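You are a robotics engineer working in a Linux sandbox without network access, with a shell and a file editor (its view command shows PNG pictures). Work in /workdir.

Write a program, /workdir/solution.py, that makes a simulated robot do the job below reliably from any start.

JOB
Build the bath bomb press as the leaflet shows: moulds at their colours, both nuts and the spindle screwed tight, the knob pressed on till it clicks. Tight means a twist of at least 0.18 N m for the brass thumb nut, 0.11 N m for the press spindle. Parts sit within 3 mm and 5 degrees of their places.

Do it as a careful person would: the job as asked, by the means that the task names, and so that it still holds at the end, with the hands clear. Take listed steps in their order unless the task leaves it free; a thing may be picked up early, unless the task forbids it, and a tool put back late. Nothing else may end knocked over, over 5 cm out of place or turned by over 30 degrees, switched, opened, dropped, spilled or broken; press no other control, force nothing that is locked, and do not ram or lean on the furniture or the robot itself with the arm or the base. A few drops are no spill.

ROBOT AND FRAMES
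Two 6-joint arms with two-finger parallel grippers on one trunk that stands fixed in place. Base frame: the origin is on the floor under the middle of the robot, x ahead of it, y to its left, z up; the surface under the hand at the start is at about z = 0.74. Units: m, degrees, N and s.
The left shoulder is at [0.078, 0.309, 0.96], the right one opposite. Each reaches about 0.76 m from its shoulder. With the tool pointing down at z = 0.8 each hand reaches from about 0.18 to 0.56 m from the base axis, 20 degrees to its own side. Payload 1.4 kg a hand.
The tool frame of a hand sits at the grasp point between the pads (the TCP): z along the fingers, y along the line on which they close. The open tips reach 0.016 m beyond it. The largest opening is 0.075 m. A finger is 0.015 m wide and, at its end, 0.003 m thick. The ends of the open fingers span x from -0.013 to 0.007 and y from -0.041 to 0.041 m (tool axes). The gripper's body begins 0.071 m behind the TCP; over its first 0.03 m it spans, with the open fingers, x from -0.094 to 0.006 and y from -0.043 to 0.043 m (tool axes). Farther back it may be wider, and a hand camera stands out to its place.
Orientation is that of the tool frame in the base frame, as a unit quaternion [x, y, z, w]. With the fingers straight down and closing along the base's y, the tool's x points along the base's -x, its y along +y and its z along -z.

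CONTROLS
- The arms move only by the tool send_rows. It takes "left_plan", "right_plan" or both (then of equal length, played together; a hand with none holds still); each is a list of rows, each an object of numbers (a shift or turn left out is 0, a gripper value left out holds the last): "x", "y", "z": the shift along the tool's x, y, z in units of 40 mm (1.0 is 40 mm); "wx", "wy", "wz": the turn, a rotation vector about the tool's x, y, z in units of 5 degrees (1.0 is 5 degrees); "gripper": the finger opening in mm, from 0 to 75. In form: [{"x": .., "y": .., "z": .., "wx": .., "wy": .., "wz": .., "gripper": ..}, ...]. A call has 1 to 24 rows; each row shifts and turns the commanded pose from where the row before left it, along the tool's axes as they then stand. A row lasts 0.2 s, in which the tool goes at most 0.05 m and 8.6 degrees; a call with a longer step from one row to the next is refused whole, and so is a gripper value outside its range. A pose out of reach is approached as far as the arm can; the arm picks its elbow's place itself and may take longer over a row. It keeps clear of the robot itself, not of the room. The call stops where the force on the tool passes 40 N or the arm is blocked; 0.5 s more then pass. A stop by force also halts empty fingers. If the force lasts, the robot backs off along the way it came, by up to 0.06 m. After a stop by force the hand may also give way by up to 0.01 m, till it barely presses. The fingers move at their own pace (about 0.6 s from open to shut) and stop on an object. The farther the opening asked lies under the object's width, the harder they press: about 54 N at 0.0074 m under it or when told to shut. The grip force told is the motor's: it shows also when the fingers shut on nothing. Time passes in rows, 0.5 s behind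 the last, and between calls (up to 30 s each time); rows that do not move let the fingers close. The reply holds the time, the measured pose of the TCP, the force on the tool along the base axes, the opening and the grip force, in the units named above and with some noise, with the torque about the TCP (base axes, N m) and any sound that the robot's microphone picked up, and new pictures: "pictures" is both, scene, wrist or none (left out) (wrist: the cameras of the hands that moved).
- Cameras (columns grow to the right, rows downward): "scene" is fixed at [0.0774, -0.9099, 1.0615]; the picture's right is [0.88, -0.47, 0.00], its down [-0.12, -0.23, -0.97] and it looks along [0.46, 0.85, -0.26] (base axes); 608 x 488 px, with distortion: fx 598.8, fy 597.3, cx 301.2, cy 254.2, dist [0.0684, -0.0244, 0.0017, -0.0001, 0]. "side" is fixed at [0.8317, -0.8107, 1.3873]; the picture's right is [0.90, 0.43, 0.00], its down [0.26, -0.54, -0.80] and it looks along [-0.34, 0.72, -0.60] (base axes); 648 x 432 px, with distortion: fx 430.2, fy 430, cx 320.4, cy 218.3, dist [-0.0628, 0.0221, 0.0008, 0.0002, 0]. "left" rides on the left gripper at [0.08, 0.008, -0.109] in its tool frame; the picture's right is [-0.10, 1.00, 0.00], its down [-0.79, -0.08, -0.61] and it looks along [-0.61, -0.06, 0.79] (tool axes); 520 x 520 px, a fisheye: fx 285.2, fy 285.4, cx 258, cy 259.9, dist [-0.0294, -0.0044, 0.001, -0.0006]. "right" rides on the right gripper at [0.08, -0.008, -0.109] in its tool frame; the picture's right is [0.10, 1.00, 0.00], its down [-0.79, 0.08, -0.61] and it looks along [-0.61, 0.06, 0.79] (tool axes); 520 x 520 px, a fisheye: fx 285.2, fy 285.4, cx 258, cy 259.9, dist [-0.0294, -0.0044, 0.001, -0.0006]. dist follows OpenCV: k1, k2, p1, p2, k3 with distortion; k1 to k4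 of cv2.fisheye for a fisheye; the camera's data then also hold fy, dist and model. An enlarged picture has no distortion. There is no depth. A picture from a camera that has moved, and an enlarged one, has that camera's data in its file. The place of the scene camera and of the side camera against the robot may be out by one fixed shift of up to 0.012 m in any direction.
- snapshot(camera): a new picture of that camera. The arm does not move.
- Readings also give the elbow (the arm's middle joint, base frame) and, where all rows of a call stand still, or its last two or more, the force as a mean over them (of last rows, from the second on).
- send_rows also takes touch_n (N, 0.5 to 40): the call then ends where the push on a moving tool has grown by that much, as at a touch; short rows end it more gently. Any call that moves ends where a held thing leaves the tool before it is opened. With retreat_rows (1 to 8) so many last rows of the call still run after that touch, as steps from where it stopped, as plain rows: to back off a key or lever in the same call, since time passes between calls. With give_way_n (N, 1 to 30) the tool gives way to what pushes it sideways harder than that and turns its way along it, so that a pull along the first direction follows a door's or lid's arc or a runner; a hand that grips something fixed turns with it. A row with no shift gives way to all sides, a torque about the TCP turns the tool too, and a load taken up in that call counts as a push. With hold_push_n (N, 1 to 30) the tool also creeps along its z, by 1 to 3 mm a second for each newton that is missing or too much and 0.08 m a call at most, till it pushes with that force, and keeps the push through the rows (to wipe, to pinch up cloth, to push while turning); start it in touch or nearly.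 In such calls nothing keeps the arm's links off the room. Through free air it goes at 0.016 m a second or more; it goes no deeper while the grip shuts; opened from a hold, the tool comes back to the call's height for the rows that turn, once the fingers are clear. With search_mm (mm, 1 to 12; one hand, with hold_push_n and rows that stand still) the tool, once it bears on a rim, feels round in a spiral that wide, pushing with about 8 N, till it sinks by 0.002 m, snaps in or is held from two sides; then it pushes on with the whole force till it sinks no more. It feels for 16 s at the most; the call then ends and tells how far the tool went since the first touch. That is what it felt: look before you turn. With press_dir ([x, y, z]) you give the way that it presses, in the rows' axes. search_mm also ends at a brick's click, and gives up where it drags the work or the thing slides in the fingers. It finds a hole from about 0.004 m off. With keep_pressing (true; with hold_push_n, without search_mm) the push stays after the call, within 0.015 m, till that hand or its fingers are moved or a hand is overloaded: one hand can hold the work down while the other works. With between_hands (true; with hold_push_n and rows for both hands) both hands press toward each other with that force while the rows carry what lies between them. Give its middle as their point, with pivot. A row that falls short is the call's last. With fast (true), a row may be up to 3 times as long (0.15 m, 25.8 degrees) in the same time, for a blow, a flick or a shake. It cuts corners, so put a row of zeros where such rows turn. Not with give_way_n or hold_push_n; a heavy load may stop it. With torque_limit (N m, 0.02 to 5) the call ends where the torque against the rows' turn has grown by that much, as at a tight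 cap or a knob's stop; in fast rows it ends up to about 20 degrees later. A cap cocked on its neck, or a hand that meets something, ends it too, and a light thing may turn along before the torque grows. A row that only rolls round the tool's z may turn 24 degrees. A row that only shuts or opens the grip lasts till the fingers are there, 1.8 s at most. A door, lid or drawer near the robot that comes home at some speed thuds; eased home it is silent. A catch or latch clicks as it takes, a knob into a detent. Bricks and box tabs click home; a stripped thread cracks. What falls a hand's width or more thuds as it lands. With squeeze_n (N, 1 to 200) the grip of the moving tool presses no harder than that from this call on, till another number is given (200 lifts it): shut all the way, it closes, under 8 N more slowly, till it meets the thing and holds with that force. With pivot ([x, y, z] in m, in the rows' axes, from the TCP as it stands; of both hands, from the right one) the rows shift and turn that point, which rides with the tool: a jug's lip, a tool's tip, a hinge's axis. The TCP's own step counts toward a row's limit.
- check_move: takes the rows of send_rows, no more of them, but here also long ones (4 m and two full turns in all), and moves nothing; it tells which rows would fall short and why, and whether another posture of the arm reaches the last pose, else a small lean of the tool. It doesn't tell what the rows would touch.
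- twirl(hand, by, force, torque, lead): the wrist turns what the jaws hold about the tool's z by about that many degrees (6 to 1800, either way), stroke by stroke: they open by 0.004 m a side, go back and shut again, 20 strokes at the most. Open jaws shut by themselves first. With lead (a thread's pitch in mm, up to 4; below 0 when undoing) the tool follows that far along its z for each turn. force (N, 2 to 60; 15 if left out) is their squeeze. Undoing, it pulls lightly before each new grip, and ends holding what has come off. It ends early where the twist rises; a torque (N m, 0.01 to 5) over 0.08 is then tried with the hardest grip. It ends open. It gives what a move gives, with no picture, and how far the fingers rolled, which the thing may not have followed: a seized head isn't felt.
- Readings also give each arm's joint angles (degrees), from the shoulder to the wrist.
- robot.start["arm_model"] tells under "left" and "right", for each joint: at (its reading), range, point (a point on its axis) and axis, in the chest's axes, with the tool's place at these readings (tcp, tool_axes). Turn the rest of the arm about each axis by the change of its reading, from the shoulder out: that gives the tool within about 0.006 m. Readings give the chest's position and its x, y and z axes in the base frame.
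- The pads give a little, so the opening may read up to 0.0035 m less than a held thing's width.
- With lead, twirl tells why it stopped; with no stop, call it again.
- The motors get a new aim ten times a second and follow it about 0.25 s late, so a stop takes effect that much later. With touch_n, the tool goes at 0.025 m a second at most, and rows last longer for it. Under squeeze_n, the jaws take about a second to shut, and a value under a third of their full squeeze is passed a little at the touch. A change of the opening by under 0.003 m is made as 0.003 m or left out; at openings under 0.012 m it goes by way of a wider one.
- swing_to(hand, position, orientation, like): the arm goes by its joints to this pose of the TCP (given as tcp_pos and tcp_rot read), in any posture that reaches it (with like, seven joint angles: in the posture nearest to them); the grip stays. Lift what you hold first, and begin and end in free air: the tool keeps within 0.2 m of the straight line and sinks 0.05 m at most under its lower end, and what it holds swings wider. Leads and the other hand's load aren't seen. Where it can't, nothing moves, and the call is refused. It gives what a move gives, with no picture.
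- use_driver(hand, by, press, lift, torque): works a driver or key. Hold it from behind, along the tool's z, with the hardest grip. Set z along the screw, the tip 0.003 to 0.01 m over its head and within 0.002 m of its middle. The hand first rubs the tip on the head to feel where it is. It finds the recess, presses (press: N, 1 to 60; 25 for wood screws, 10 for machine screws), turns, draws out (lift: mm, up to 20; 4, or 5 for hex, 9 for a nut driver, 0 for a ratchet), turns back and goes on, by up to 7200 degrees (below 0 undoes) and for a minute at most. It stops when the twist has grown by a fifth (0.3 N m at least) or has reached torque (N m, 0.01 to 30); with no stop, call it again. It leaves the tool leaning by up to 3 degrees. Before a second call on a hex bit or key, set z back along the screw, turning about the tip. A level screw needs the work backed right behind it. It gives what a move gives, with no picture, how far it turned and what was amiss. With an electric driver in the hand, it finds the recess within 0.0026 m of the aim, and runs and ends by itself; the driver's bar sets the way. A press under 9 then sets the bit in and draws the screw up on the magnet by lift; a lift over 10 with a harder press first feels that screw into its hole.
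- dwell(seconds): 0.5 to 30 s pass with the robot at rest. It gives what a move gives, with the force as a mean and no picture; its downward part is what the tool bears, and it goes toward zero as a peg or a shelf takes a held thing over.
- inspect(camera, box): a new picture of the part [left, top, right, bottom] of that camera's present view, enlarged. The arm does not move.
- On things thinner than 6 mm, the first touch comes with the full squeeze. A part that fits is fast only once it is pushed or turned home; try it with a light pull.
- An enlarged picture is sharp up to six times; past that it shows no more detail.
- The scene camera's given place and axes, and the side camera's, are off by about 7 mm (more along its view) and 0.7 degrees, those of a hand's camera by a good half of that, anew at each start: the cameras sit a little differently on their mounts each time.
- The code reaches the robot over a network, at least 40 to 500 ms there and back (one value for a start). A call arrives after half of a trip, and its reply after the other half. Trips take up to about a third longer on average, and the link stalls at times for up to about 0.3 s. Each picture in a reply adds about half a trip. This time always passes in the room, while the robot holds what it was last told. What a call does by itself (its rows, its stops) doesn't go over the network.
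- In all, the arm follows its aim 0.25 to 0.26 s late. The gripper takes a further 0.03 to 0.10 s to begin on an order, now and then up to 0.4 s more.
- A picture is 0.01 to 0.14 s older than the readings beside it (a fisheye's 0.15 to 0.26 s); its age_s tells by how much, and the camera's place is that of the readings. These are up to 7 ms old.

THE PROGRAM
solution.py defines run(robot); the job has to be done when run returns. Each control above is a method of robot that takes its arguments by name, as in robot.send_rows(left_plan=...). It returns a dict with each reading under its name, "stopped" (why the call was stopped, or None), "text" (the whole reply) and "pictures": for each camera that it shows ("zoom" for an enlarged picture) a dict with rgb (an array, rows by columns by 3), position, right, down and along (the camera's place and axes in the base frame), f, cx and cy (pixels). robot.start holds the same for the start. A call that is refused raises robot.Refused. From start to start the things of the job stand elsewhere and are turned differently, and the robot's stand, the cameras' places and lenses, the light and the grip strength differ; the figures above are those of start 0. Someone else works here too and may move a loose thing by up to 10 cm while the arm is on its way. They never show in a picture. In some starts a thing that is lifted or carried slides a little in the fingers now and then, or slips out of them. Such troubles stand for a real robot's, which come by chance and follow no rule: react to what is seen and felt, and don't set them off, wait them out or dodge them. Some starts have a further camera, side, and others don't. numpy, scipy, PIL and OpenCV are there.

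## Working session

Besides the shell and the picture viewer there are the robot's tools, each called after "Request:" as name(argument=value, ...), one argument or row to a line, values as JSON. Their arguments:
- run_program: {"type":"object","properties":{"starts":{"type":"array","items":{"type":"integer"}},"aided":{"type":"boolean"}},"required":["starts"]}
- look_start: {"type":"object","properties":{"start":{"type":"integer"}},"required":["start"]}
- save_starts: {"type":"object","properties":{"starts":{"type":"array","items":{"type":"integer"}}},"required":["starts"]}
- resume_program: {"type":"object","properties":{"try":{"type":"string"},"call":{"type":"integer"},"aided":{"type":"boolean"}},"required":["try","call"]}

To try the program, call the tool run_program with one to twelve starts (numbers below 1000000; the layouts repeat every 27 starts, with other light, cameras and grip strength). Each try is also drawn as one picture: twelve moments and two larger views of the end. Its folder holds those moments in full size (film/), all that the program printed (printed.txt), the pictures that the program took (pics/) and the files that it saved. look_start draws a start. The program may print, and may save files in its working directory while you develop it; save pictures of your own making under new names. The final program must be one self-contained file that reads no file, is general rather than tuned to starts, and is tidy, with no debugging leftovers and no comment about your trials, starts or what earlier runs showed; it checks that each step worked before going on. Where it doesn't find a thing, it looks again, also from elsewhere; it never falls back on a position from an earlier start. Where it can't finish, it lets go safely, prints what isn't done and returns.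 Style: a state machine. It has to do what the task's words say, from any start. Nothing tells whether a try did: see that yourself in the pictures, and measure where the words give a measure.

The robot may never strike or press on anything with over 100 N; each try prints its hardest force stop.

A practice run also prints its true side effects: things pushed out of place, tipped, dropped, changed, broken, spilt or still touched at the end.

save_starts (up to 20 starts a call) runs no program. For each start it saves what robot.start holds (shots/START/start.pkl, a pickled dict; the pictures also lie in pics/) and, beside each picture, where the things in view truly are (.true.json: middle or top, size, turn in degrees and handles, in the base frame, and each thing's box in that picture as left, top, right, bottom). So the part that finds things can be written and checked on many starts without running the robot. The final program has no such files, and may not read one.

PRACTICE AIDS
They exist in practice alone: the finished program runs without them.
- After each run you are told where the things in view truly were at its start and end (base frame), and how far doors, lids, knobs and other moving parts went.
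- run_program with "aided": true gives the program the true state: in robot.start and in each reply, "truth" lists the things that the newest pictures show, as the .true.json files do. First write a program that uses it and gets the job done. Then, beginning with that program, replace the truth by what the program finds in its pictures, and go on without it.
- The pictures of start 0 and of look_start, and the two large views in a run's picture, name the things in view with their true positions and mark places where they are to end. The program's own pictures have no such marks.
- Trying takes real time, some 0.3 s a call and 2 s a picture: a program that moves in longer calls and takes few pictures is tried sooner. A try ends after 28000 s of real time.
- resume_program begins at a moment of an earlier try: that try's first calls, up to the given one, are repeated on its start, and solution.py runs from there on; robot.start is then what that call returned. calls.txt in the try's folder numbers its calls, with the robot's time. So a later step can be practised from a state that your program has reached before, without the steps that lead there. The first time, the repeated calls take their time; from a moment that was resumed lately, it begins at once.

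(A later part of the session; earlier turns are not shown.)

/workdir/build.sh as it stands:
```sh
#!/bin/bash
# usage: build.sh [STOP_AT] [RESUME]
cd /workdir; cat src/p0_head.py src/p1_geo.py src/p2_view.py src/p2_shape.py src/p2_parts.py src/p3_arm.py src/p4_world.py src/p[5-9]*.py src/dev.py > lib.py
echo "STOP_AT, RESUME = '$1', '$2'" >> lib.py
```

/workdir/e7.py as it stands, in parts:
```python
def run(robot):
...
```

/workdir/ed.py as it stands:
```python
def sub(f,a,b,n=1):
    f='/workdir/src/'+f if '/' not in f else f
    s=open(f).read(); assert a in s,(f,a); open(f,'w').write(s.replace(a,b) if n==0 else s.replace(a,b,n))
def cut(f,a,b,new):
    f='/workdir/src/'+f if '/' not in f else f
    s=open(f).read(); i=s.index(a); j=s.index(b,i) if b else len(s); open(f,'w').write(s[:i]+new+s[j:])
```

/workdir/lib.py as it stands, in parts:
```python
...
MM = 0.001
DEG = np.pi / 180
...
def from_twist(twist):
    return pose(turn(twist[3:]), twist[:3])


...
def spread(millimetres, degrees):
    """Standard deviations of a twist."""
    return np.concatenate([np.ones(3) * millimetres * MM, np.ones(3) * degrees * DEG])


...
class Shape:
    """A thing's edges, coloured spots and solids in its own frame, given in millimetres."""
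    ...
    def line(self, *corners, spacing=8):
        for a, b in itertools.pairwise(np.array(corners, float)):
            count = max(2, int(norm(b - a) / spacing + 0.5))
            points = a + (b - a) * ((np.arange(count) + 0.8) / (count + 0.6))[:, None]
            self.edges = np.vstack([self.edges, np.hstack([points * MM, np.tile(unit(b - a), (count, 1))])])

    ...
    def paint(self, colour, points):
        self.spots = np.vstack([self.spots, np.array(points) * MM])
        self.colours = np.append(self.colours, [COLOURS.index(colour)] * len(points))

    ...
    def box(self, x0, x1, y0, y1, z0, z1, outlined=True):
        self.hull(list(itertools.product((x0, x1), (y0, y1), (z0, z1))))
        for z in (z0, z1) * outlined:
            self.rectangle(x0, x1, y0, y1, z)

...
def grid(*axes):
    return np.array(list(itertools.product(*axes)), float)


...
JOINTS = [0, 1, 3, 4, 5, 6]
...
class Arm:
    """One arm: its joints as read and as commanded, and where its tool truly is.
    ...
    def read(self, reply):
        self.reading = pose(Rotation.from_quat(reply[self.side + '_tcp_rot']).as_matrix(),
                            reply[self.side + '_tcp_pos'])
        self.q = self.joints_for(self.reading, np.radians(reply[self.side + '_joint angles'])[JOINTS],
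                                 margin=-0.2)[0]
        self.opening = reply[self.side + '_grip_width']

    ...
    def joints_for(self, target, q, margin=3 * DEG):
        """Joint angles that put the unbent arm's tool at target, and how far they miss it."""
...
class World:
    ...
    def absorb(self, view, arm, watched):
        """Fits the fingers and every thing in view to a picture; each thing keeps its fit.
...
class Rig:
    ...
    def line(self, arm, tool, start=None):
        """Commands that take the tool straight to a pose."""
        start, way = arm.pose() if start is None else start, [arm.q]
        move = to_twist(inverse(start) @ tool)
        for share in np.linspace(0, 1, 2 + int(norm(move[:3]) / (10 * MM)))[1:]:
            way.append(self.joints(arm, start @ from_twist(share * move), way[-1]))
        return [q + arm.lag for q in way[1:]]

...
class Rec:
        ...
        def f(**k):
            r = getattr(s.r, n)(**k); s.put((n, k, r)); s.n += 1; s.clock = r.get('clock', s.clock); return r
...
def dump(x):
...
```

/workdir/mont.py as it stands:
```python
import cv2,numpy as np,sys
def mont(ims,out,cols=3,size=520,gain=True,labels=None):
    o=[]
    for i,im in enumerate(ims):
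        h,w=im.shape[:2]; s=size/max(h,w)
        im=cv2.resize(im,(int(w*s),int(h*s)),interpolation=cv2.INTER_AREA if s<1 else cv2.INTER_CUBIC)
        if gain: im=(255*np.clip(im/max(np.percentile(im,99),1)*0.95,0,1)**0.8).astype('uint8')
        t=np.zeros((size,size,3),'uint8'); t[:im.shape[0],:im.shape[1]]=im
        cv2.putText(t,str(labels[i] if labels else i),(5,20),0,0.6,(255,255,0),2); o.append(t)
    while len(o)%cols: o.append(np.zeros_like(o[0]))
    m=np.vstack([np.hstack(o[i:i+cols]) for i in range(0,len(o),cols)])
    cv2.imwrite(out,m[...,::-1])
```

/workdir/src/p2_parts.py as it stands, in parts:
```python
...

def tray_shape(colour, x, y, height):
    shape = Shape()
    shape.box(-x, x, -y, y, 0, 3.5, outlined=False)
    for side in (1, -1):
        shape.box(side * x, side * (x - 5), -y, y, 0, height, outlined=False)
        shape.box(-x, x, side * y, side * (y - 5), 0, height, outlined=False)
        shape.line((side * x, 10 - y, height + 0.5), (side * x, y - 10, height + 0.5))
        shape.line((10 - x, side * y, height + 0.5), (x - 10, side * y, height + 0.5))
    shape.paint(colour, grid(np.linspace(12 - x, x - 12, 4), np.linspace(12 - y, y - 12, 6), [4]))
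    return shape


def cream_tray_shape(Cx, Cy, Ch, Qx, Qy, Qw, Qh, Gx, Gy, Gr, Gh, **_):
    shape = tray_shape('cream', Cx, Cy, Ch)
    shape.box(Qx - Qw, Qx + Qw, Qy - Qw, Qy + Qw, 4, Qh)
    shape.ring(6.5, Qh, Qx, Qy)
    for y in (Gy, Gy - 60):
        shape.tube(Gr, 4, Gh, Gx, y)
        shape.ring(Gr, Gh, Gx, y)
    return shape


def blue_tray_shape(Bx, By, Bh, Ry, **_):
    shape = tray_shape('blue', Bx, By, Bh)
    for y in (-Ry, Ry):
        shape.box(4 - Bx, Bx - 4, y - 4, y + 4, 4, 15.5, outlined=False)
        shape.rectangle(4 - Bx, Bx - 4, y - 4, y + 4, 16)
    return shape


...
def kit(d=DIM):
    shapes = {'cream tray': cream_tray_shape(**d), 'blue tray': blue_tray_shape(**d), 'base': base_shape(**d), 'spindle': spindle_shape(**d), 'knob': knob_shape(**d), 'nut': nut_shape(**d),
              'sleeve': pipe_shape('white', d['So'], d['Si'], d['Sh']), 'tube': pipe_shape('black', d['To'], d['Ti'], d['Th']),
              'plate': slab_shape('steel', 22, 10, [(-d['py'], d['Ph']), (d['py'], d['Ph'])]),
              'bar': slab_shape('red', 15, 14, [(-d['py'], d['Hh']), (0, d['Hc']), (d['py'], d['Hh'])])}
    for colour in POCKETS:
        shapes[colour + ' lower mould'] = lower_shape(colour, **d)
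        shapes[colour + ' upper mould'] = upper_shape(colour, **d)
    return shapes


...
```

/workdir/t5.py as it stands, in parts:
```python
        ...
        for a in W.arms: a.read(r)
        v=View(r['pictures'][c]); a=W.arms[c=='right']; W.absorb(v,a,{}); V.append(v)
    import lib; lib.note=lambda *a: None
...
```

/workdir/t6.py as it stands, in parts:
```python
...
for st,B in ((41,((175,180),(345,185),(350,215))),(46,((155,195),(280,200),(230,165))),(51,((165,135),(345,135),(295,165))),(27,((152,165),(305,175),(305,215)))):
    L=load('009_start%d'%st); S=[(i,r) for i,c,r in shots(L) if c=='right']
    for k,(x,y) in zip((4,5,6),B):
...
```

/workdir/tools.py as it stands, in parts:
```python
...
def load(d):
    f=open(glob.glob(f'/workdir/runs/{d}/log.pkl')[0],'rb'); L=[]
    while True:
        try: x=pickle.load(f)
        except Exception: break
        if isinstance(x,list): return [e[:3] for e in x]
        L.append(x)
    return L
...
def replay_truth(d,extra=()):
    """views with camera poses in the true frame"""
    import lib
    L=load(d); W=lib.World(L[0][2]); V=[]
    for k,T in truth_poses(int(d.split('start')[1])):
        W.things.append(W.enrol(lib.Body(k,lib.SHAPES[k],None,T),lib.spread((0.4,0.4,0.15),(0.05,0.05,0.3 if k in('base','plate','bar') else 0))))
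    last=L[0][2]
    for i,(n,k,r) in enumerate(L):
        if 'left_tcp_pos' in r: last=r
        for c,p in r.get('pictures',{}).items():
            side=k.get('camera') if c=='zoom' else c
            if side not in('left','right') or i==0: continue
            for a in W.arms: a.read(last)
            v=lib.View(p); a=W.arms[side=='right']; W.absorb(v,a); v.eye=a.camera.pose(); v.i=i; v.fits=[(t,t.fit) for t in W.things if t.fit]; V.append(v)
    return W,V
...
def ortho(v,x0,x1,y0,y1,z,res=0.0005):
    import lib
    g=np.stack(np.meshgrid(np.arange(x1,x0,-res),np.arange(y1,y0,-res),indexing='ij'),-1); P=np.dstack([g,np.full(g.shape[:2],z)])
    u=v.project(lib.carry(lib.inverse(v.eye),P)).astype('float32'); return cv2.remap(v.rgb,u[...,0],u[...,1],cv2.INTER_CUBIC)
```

```bash
cd /workdir && export OMP_NUM_THREADS=1 && cat > t8.py <<'E'
from lib import *
from tools import *
L=load('011_start5'); s='left'; a=Arm(L[0][2],s); C=a.reading.copy(); q0=None
for i,(n,k,r) in enumerate(L[1:34]):
    for row in k[s+'_plan']: C=C@from_twist(np.array([row.get(x,0) for x in('x','y','z','wx','wy','wz')])*spread(40,5))
    a.read(r); j=np.array(r[s+'_joint angles'])[JOINTS]; aim=a.joints_for(C,a.q)[0]
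    if q0 is None: q0=j; a0=aim; p0=C[:3,3].copy()
    print(i,'aim',(aim-a0)/DEG,'raw',j-q0,'ik-raw',a.q/DEG-j,'cmd',(C[:3,3]-p0)/MM,'err',(a.reading-C)[:3,3]/MM)
print(r[s+'_tcp_rot'],r[s+'_tcp_pos'],r[s+'_joint angles'])
E
python3 t8.py | sed 's/  */ /g'
```

```text
0 aim [0. 0. 0. 0. 0. 0.] raw [0. 0. 0. 0. 0. 0.] ik-raw [0.07 0.06 0.03 0.02 0.06 0.06] cmd [0. 0. 0.] err [-0.18 1.25 0.97]
1 aim [-1.2 -1.2 1.2 1.2 -1.2 -1.2] raw [-0.8 -0.9 1.2 0.7 -1. -0.7] ik-raw [-0.04 -0.07 0.25 -0.23 -0.01 -0.04] cmd [-5.55 9.4 3.3 ] err [ 0.27 -1.04 -1.24]
2 aim [-1. -1. 1. 1. -1. -1.] raw [-0.8 -0.8 1.2 0.7 -1. -0.7] ik-raw [-0.04 -0.15 0.19 -0.2 -0.01 -0.03] cmd [-4.61 7.85 2.75] err [-0.57 0.4 -0.58]
3 aim [-0.9 -0.9 0.9 0.9 -0.9 -0.9] raw [-0.8 -0.8 0.8 0.8 -1. -0.7] ik-raw [-0.02 -0.01 0.08 -0.03 0.03 -0.02] cmd [-4.14 7.08 2.47] err [0.26 0.28 0.89]
4 aim [-0.8 -0.8 0.8 0.8 -0.8 -0.8] raw [-0.7 -0.7 0.8 0.7 -0.9 -0.7] ik-raw [ 0.01 0.02 0.01 0.01 -0.06 0.01] cmd [-3.67 6.3 2.2 ] err [-0.31 0.15 0.67]
5 aim [-0.7 -0.7 0.7 0.7 -0.7 -0.7] raw [-0.5 -0.5 0.4 0.8 -0.9 -0.6] ik-raw [-0.01 -0.02 0.03 0.01 -0.02 -0.03] cmd [-3.2 5.52 1.92] err [-0.18 -0.67 1.44]
6 aim [-0.6 -0.6 0.6 0.6 -0.6 -0.6] raw [-0.6 -0.6 0.4 0.7 -0.9 -0.7] ik-raw [-0.04 -0.01 0.14 -0.05 -0.09 0.06] cmd [-2.74 4.74 1.65] err [-0.14 0.41 1.72]
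7 aim [-0.5 -0.5 0.5 0.5 -0.5 -0.5] raw [-0.3 -0.6 0.8 0.1 -0.5 -0.4] ik-raw [-0.03 0.05 0.02 -0.1 0. 0.07] cmd [-2.28 3.95 1.37] err [-0.1 0.1 0.19]
8 aim [-0.4 -0.4 0.4 0.4 -0.4 -0.4] raw [-0.3 -0.5 0.7 0.1 -0.6 -0.4] ik-raw [-0.02 -0.01 0.08 -0.14 -0.01 -0.03] cmd [-1.82 3.17 1.1 ] err [-0.46 0.48 0.37]
9 aim [-0.3 -0.3 0.3 0.3 -0.3 -0.3] raw [-0.4 -0.4 0.6 0.1 -0.6 -0.4] ik-raw [-0.06 0.04 -0. -0.01 -0.05 -0.06] cmd [-1.36 2.38 0.82] err [-0.32 1.67 0.54]
10 aim [-0.2 -0.2 0.2 0.2 -0.2 -0.2] raw [-0.3 -0.2 0.3 0.1 -0.6 -0.4] ik-raw [ 0.05 0.01 -0.01 0.03 -0.01 0.04] cmd [-0.91 1.59 0.55] err [-0.38 0.76 1.02]
11 aim [-0.1 -0.1 0.1 0.1 -0.1 -0.1] raw [ 0. -0.2 0.4 -0.4 -0.1 -0.1] ik-raw [ 0. 0.03 0.08 -0.03 -0.12 -0.12] cmd [-0.45 0.79 0.27] err [-0.13 0.46 0.09]
12 aim [ 0. -0. 0. -0. 0. 0.] raw [ 0.1 -0.2 0.4 -0.4 -0.1 -0.1] ik-raw [-0.02 0.05 0.03 0.01 -0.12 -0.04] cmd [-0. 0. 0.] err [-0.78 0.75 0.47]
13 aim [ 0.1 0.1 -0.1 -0.1 0.1 0.1] raw [ 0.1 0. 0.2 -0.4 -0.1 0. ] ik-raw [ 0.05 0.1 -0.05 0.03 -0.12 -0.07] cmd [ 0.45 -0.8 -0.27] err [-0.63 0.55 0.34]
14 aim [ 0.2 0.2 -0.2 -0.2 0.2 0.2] raw [ 0.2 0.3 -0.1 -0.4 -0.1 0. ] ik-raw [-0.04 -0.08 0.13 -0.08 -0.08 -0.07] cmd [ 0.9 -1.6 -0.55] err [-0.28 0.85 0.31]
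15 aim [ 0.3 0.3 -0.3 -0.3 0.3 0.3] raw [ 0.2 0.5 -0.4 -0.4 -0.1 0. ] ik-raw [-0.03 0.05 -0.02 0.04 -0.08 -0.05] cmd [ 1.34 -2.4 -0.82] err [0.48 0.65 0.39]
16 aim [ 0.4 0.4 -0.4 -0.4 0.4 0.4] raw [ 0.5 0.5 -0.3 -0.9 0.3 0.1] ik-raw [-0.03 0.01 0.02 0. -0.04 -0.01] cmd [ 1.79 -3.2 -1.09] err [0.93 0.05 0.06]
17 aim [ 0.5 0.5 -0.5 -0.5 0.5 0.5] raw [ 0.5 0.5 -0.4 -0.9 0.3 0.2] ik-raw [ 0.03 0.08 -0.04 0.09 -0.04 -0.04] cmd [ 2.23 -4.01 -1.36] err [0.59 0.26 0.53]
18 aim [ 0.6 0.6 -0.6 -0.6 0.6 0.6] raw [ 0.6 0.5 -0.4 -0.9 0.3 0.4] ik-raw [ 0.03 -0.08 0.17 -0.12 -0.1 -0.14] cmd [ 2.67 -4.81 -1.64] err [-0.45 0.46 0.8 ]
19 aim [ 0.5 0.5 -0.5 -0.5 0.5 0.5] raw [ 0.5 0.5 -0.4 -0.9 0.3 0.3] ik-raw [ 0.02 -0.08 0.17 -0.12 -0.1 -0.02] cmd [ 2.23 -4.01 -1.36] err [0.39 0.16 0.53]
20 aim [ 0.4 0.4 -0.4 -0.4 0.4 0.4] raw [ 0.6 0.5 -0.4 -0.9 0.3 0.3] ik-raw [-0.05 -0.1 0.19 -0.11 -0.1 0.01] cmd [ 1.79 -3.2 -1.09] err [ 0.63 -0.75 0.36]
21 aim [ 0.3 0.3 -0.3 -0.3 0.3 0.3] raw [ 0.6 0.5 -0.3 -0.9 0.3 0.3] ik-raw [-0.02 -0.07 0.07 -0.08 0. 0.05] cmd [ 1.34 -2.4 -0.82] err [ 1.08 -1.45 -0.01]
22 aim [ 0.2 0.2 -0.2 -0.2 0.2 0.2] raw [ 0.5 0.5 -0.3 -0.5 0.2 0.3] ik-raw [-0.03 -0.06 0. 0. -0.07 -0.06] cmd [ 0.9 -1.6 -0.55] err [ 0.32 -1.05 0.21]
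23 aim [ 0.1 0.1 -0.1 -0.1 0.1 0.1] raw [ 0.4 0.5 -0.3 -0.5 0.2 0.2] ik-raw [ 0.06 -0.06 0.1 -0.05 0.04 0.02] cmd [ 0.45 -0.8 -0.27] err [ 0.77 -1.35 -0.46]
24 aim [ 0. -0. 0. -0. 0. 0.] raw [ 0.4 0.3 0.1 -0.5 0.2 0.2] ik-raw [-0.03 0.02 0.01 0.01 0.05 -0.06] cmd [-0. 0. -0.] err [ 0.12 -0.55 -1.13]
25 aim [-0.1 -0.1 0.1 0.1 -0.1 -0.1] raw [ 0.3 0.2 0.3 -0.4 0. 0.1] ik-raw [-0.03 0.02 0.09 -0.14 -0.05 -0.06] cmd [-0.45 0.79 0.27] err [-0.53 -0.74 -1.81]
26 aim [-0.2 -0.2 0.2 0.2 -0.2 -0.2] raw [ 0.1 0.2 0.3 -0.4 -0.1 0. ] ik-raw [-0.01 -0. 0.1 -0.12 0.05 -0.03] cmd [-0.91 1.59 0.55] err [ 0.52 -0.64 -1.98]
27 aim [-0.3 -0.3 0.3 0.3 -0.3 -0.3] raw [ 0. 0.1 0.3 -0.3 -0.1 0. ] ik-raw [ 0.09 -0.07 0.13 -0.09 0.05 -0.03] cmd [-1.36 2.38 0.82] err [ 0.58 -1.13 -1.36]
28 aim [-0.4 -0.4 0.4 0.4 -0.4 -0.4] raw [-0.1 -0.1 0.5 -0.3 -0.1 -0.2] ik-raw [ 0.02 0.01 0.08 -0.12 0.05 0. ] cmd [-1.82 3.17 1.1 ] err [ 1.24 -0.72 -1.53]
29 aim [-0.5 -0.5 0.5 0.5 -0.5 -0.5] raw [-0.3 -0.2 0.6 -0.2 -0.4 -0.3] ik-raw [-0.1 -0.03 0.07 -0.08 -0.06 -0.11] cmd [-2.28 3.95 1.37] err [ 1.5 -0.3 -1.21]
30 aim [ 0.25 0.25 -0.25 -0.25 0.25 0.25] raw [ 0.3 0. -0.1 -0.2 0.1 0.5] ik-raw [ 0.04 -0.06 0.13 -0.13 0.03 0.05] cmd [ 1.12 -2. -0.68] err [-1. 0.85 2.05]
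31 aim [ 0.25 0.25 -0.25 -0.25 0.25 0.25] raw [ 0.3 0.2 -0.2 -0.3 0. -0.1] ik-raw [-0.03 -0.03 0.15 -0.11 -0.03 0. ] cmd [ 1.12 -2. -0.68] err [-0.4 0.95 1.05]
32 aim [ 0.25 0.25 -0.25 -0.25 0.25 0.25] raw [ 0.3 0. 0. -0.6 0.1 0.4] ik-raw [ 0.03 -0.08 0.09 -0.02 0.01 0.03] cmd [ 1.12 -2. -0.68] err [-0.2 0.35 1.75]
[0.257, 0.966, -0.005, 0.015] [0.3258, 0.0947, 0.8762] [36.8, 25.4, 0.0, 97.1, 55.7, 90.1, 7.0]
```

```bash
cd /workdir && cat > ov.py <<'E'
import sys,cv2,glob
from mont import mont
ims=[];lab=[]
for a in sys.argv[1:]:
    if '_' in a or ':' in a: run=a if '_' in a else a.replace(':','_start'); continue
    F=sorted(glob.glob(f'/workdir/runs/{run}/ov/*.jpg')); f=min(F,key=lambda f:abs(int(f[-8:-4])-int(a))); ims.append(cv2.imread(f)[...,::-1]); lab.append(run[9:]+':'+f[-8:-4])
n=len(ims); mont(ims,'/workdir/v/a.png',3 if n>4 or n==3 else 2,620 if n>4 or n==3 else 780,gain=False,labels=lab)
E
python3 ov.py 010:5 176 010:2 234 244 246 010:16 62 300; sed -n '/== grasp sleeve/,$p' runs/010_start2/notes.txt | grep -v "settle\|left [0-9]\|right [0-9]" | cut -c1-150 | tail -42
```

```text
 188  353     look l sleev:0.84
 196  366     look l sleev:0.82
 196  366   at grasp [-0.41  0.02 -1.32 -0.   -0.27 -0.01]
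 197  369   took sleeve 53.8
 199  370     look l sleev:0.78
 199  370   in hand [1.07 0.02 0.78 0.13 0.28 0.15]
 199  370 == fit sleeve left
 202  378     look l base:0.68 sleev:0.75 tube:0.40
 209  389   shifted base [ 0.25 -1.49 -0.25  0.19 -0.04  0.05] 0.67 0.76
 209  389     look l base:0.76 sleev:0.78 nut:0.34
 209  389   hover [-0.1   0.39 -0.52 -0.22  0.26 -0.14]
 211  392     look l base:0.71 sleev:0.73
 211  392   entered [-0.12  0.36 -0.53  0.27 -0.12  0.37]
 213  395     look l base:0.72 sleev:0.71 bar:0.38
 213  395   seated [ 0.17  0.07  0.57  0.04 -0.27  0.4 ]
 216  400     look l base:0.68 sleev:0.78 nut:0.43
 216  400   left [ 0.37 -0.03  0.01 -0.39 -0.49  0.41]
 216  400 == choose sleeve left
 216  400 == grasp sleeve left
 219  408     look l sleev:0.64
 221  411   shifted sleeve [-0.   -2.63 -0.32 -0.14  0.1   0.06] 0.56 0.63
 221  411     look l sleev:0.63
 229  423     look l sleev:0.68
 229  423   at grasp [-0.57  0.25  1.42  0.12 -0.21 -0.14]
 230  426   took sleeve 53.5
 232  427     look l sleev:0.66
 232  427   in hand [ 0.87  0.01 -2.13  0.19  0.27  0.21]
 232  427 == set_down sleeve left
 234  433     look l base:0.48 sleev:0.60 sleev:0.40 tube:0.44 nut:0.29 nut:0.19 knob:0.16
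 241  448   set down [10.58  1.33 10.64  0.54 -2.41 -0.3 ]
 244  451     look l sleev:0.37 sleev:0.47 bar:0.39 nut:0.35 nut:0.43 knob:0.30
 244  451 == choose sleeve left
 244  451 == grasp sleeve left
 246  458   shifted sleeve [ 0.36 -7.93  2.14 -2.99  3.74 -1.33] 0.3 0.47
 246  458     look l sleev:0.47 spind:0.27
 246  458 Traceback (most recent call last):
  File "solution.py", line 1512, in run
    state = state()
  File "solution.py", line 1362, in grasp
    raise Trouble(f'the {part.name} is not where it was')
<run_path>.Trouble: the sleeve is not where it was
```

View /workdir/v/a.png

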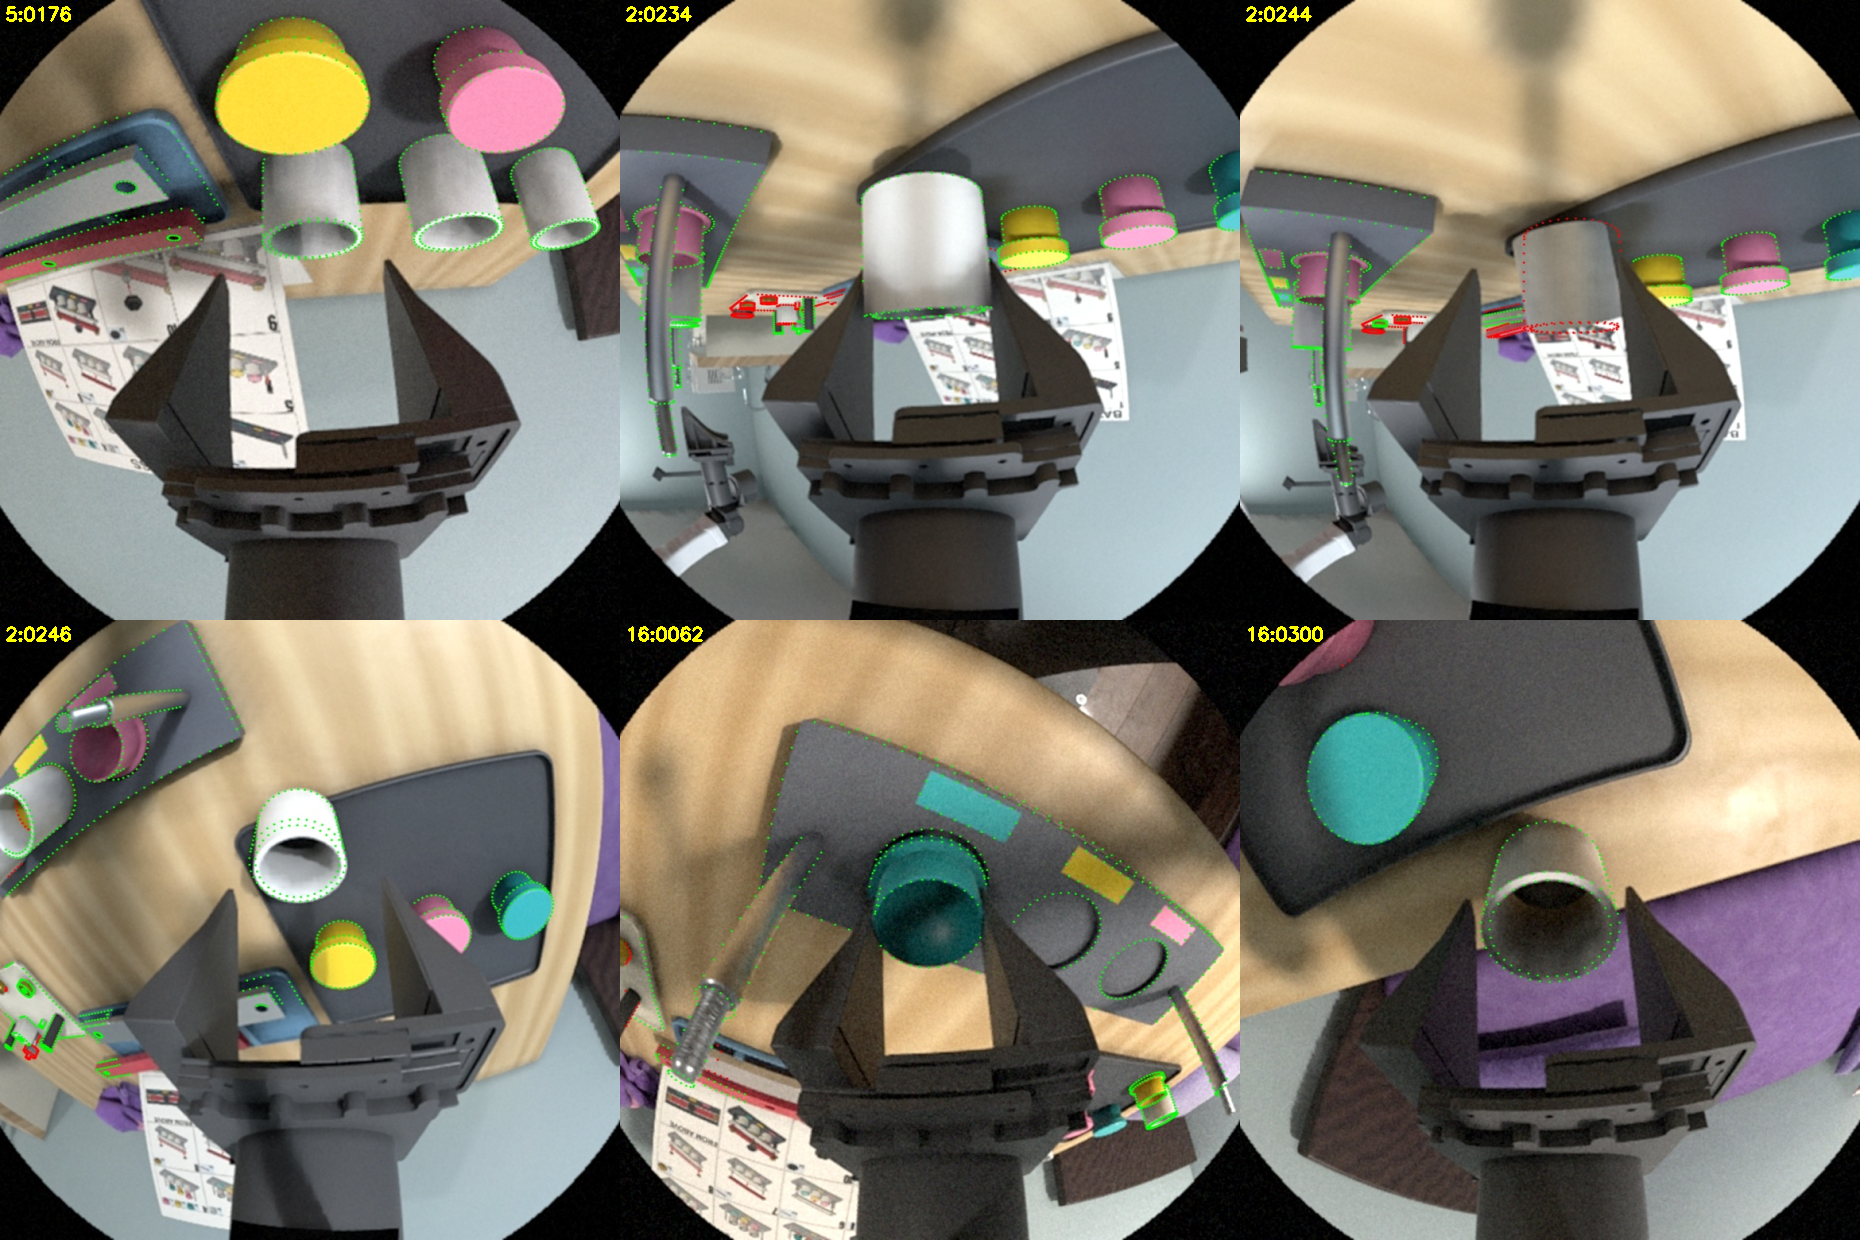

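```bash
cd /workdir && export OMP_NUM_THREADS=1 && python3 - <<'E'
from ed import *
cut('p2_parts.py',"def tray_shape(","def cream_tray_shape",'''def tray_shape(colour, x, y, height, wall=4):
    shape = Shape()
    shape.box(-x, x, -y, y, 0, 3.5, outlined=False)
    for side in (1, -1):
        shape.box(side * x, side * (x - wall), -y, y, 0, height - 1, outlined=False)
        shape.box(-x, x, side * y, side * (y - wall), 0, height - 1, outlined=False)
        for inset, z in (0, 0.3), (0, height - 1), (wall, height - 1):
            shape.line((side * (x - inset), 14 - y, z), (side * (x - inset), y - 14, z), spacing=14)
            shape.line((14 - x, side * (y - inset), z), (x - 14, side * (y - inset), z), spacing=14)
    shape.paint(colour, grid(np.linspace(10 - x, x - 10, 4), np.linspace(10 - y, y - 10, 6), [4]))
    return shape


''')
sub('p2_parts.py',"shape = tray_shape('cream', Cx, Cy, Ch)","shape = tray_shape('cream', Cx, Cy, Ch, _['Cw'])")
sub('p2_parts.py',"shape = tray_shape('blue', Bx, By, Bh)","shape = tray_shape('blue', Bx, By, Bh, _['Bw'])")
sub('p2_parts.py',"Ry=90)","Ry=90, Cw=4, Bw=4, Mx=135, My=135, Mh=10, Mw=4)")
sub('p2_parts.py',"    shapes = {'cream tray'","    shapes = {'black tray': tray_shape('black', d['Mx'], d['My'], d['Mh'], d['Mw']), 'cream tray'")
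sub('tools.py',"W.absorb(v,a);","W.absorb(v,a,{});")
E
./build.sh; cat > t9.py <<'E'
from dims import *
ims=[]
for st in (27,33):
    W,V=replay_truth('009_start%d'%st); sh={27:0,33:0.05}[st]
    for v in V: v.charts={}
    pickle.dump(dump((W,V)),open('/tmp/R%d.pkl'%st,'wb'))
    l=[v for v in V if v.arm.side=='left']; r=[v for v in V if v.arm.side=='right']
    ims+=[ortho(l[0],0.36,0.72,0.07+sh,0.43+sh,0.749),ortho(r[1],0.44,0.80,-0.25+sh,0.11+sh,0.752),ortho(r[3],0.37,0.73,-0.55+sh,-0.19+sh,0.749)]
for im in ims:
    for k in range(0,720,40): im[k,:8]=im[:8,k]=(255,0,0)
mont(ims,'v/a.png',3,720*5//6)
E
python3 t9.py
```

```text
Traceback (most recent call last):
  File "<stdin>", line 20, in <module>
  File "/workdir/ed.py", line 3, in sub
    s=open(f).read(); assert a in s,(f,a); open(f,'w').write(s.replace(a,b) if n==0 else s.replace(a,b,n))
      ~~~~^^^
FileNotFoundError: [Errno 2] No such file or directory: '/workdir/src/tools.py'
Traceback (most recent call last):
  File "/workdir/t9.py", line 4, in <module>
    W,V=replay_truth('009_start%d'%st); sh={27:0,33:0.05}[st]
        ~~~~~~~~~~~~^^^^^^^^^^^^^^^^^^
  File "/workdir/tools.py", line 47, in replay_truth
    v=lib.View(p); a=W.arms[side=='right']; W.absorb(v,a); v.eye=a.camera.pose(); v.i=i; v.fits=[(t,t.fit) for t in W.things if t.fit]; V.append(v)
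                                            ~~~~~~~~^^^^^
TypeError: World.absorb() missing 1 required positional argument: 'watched'
```

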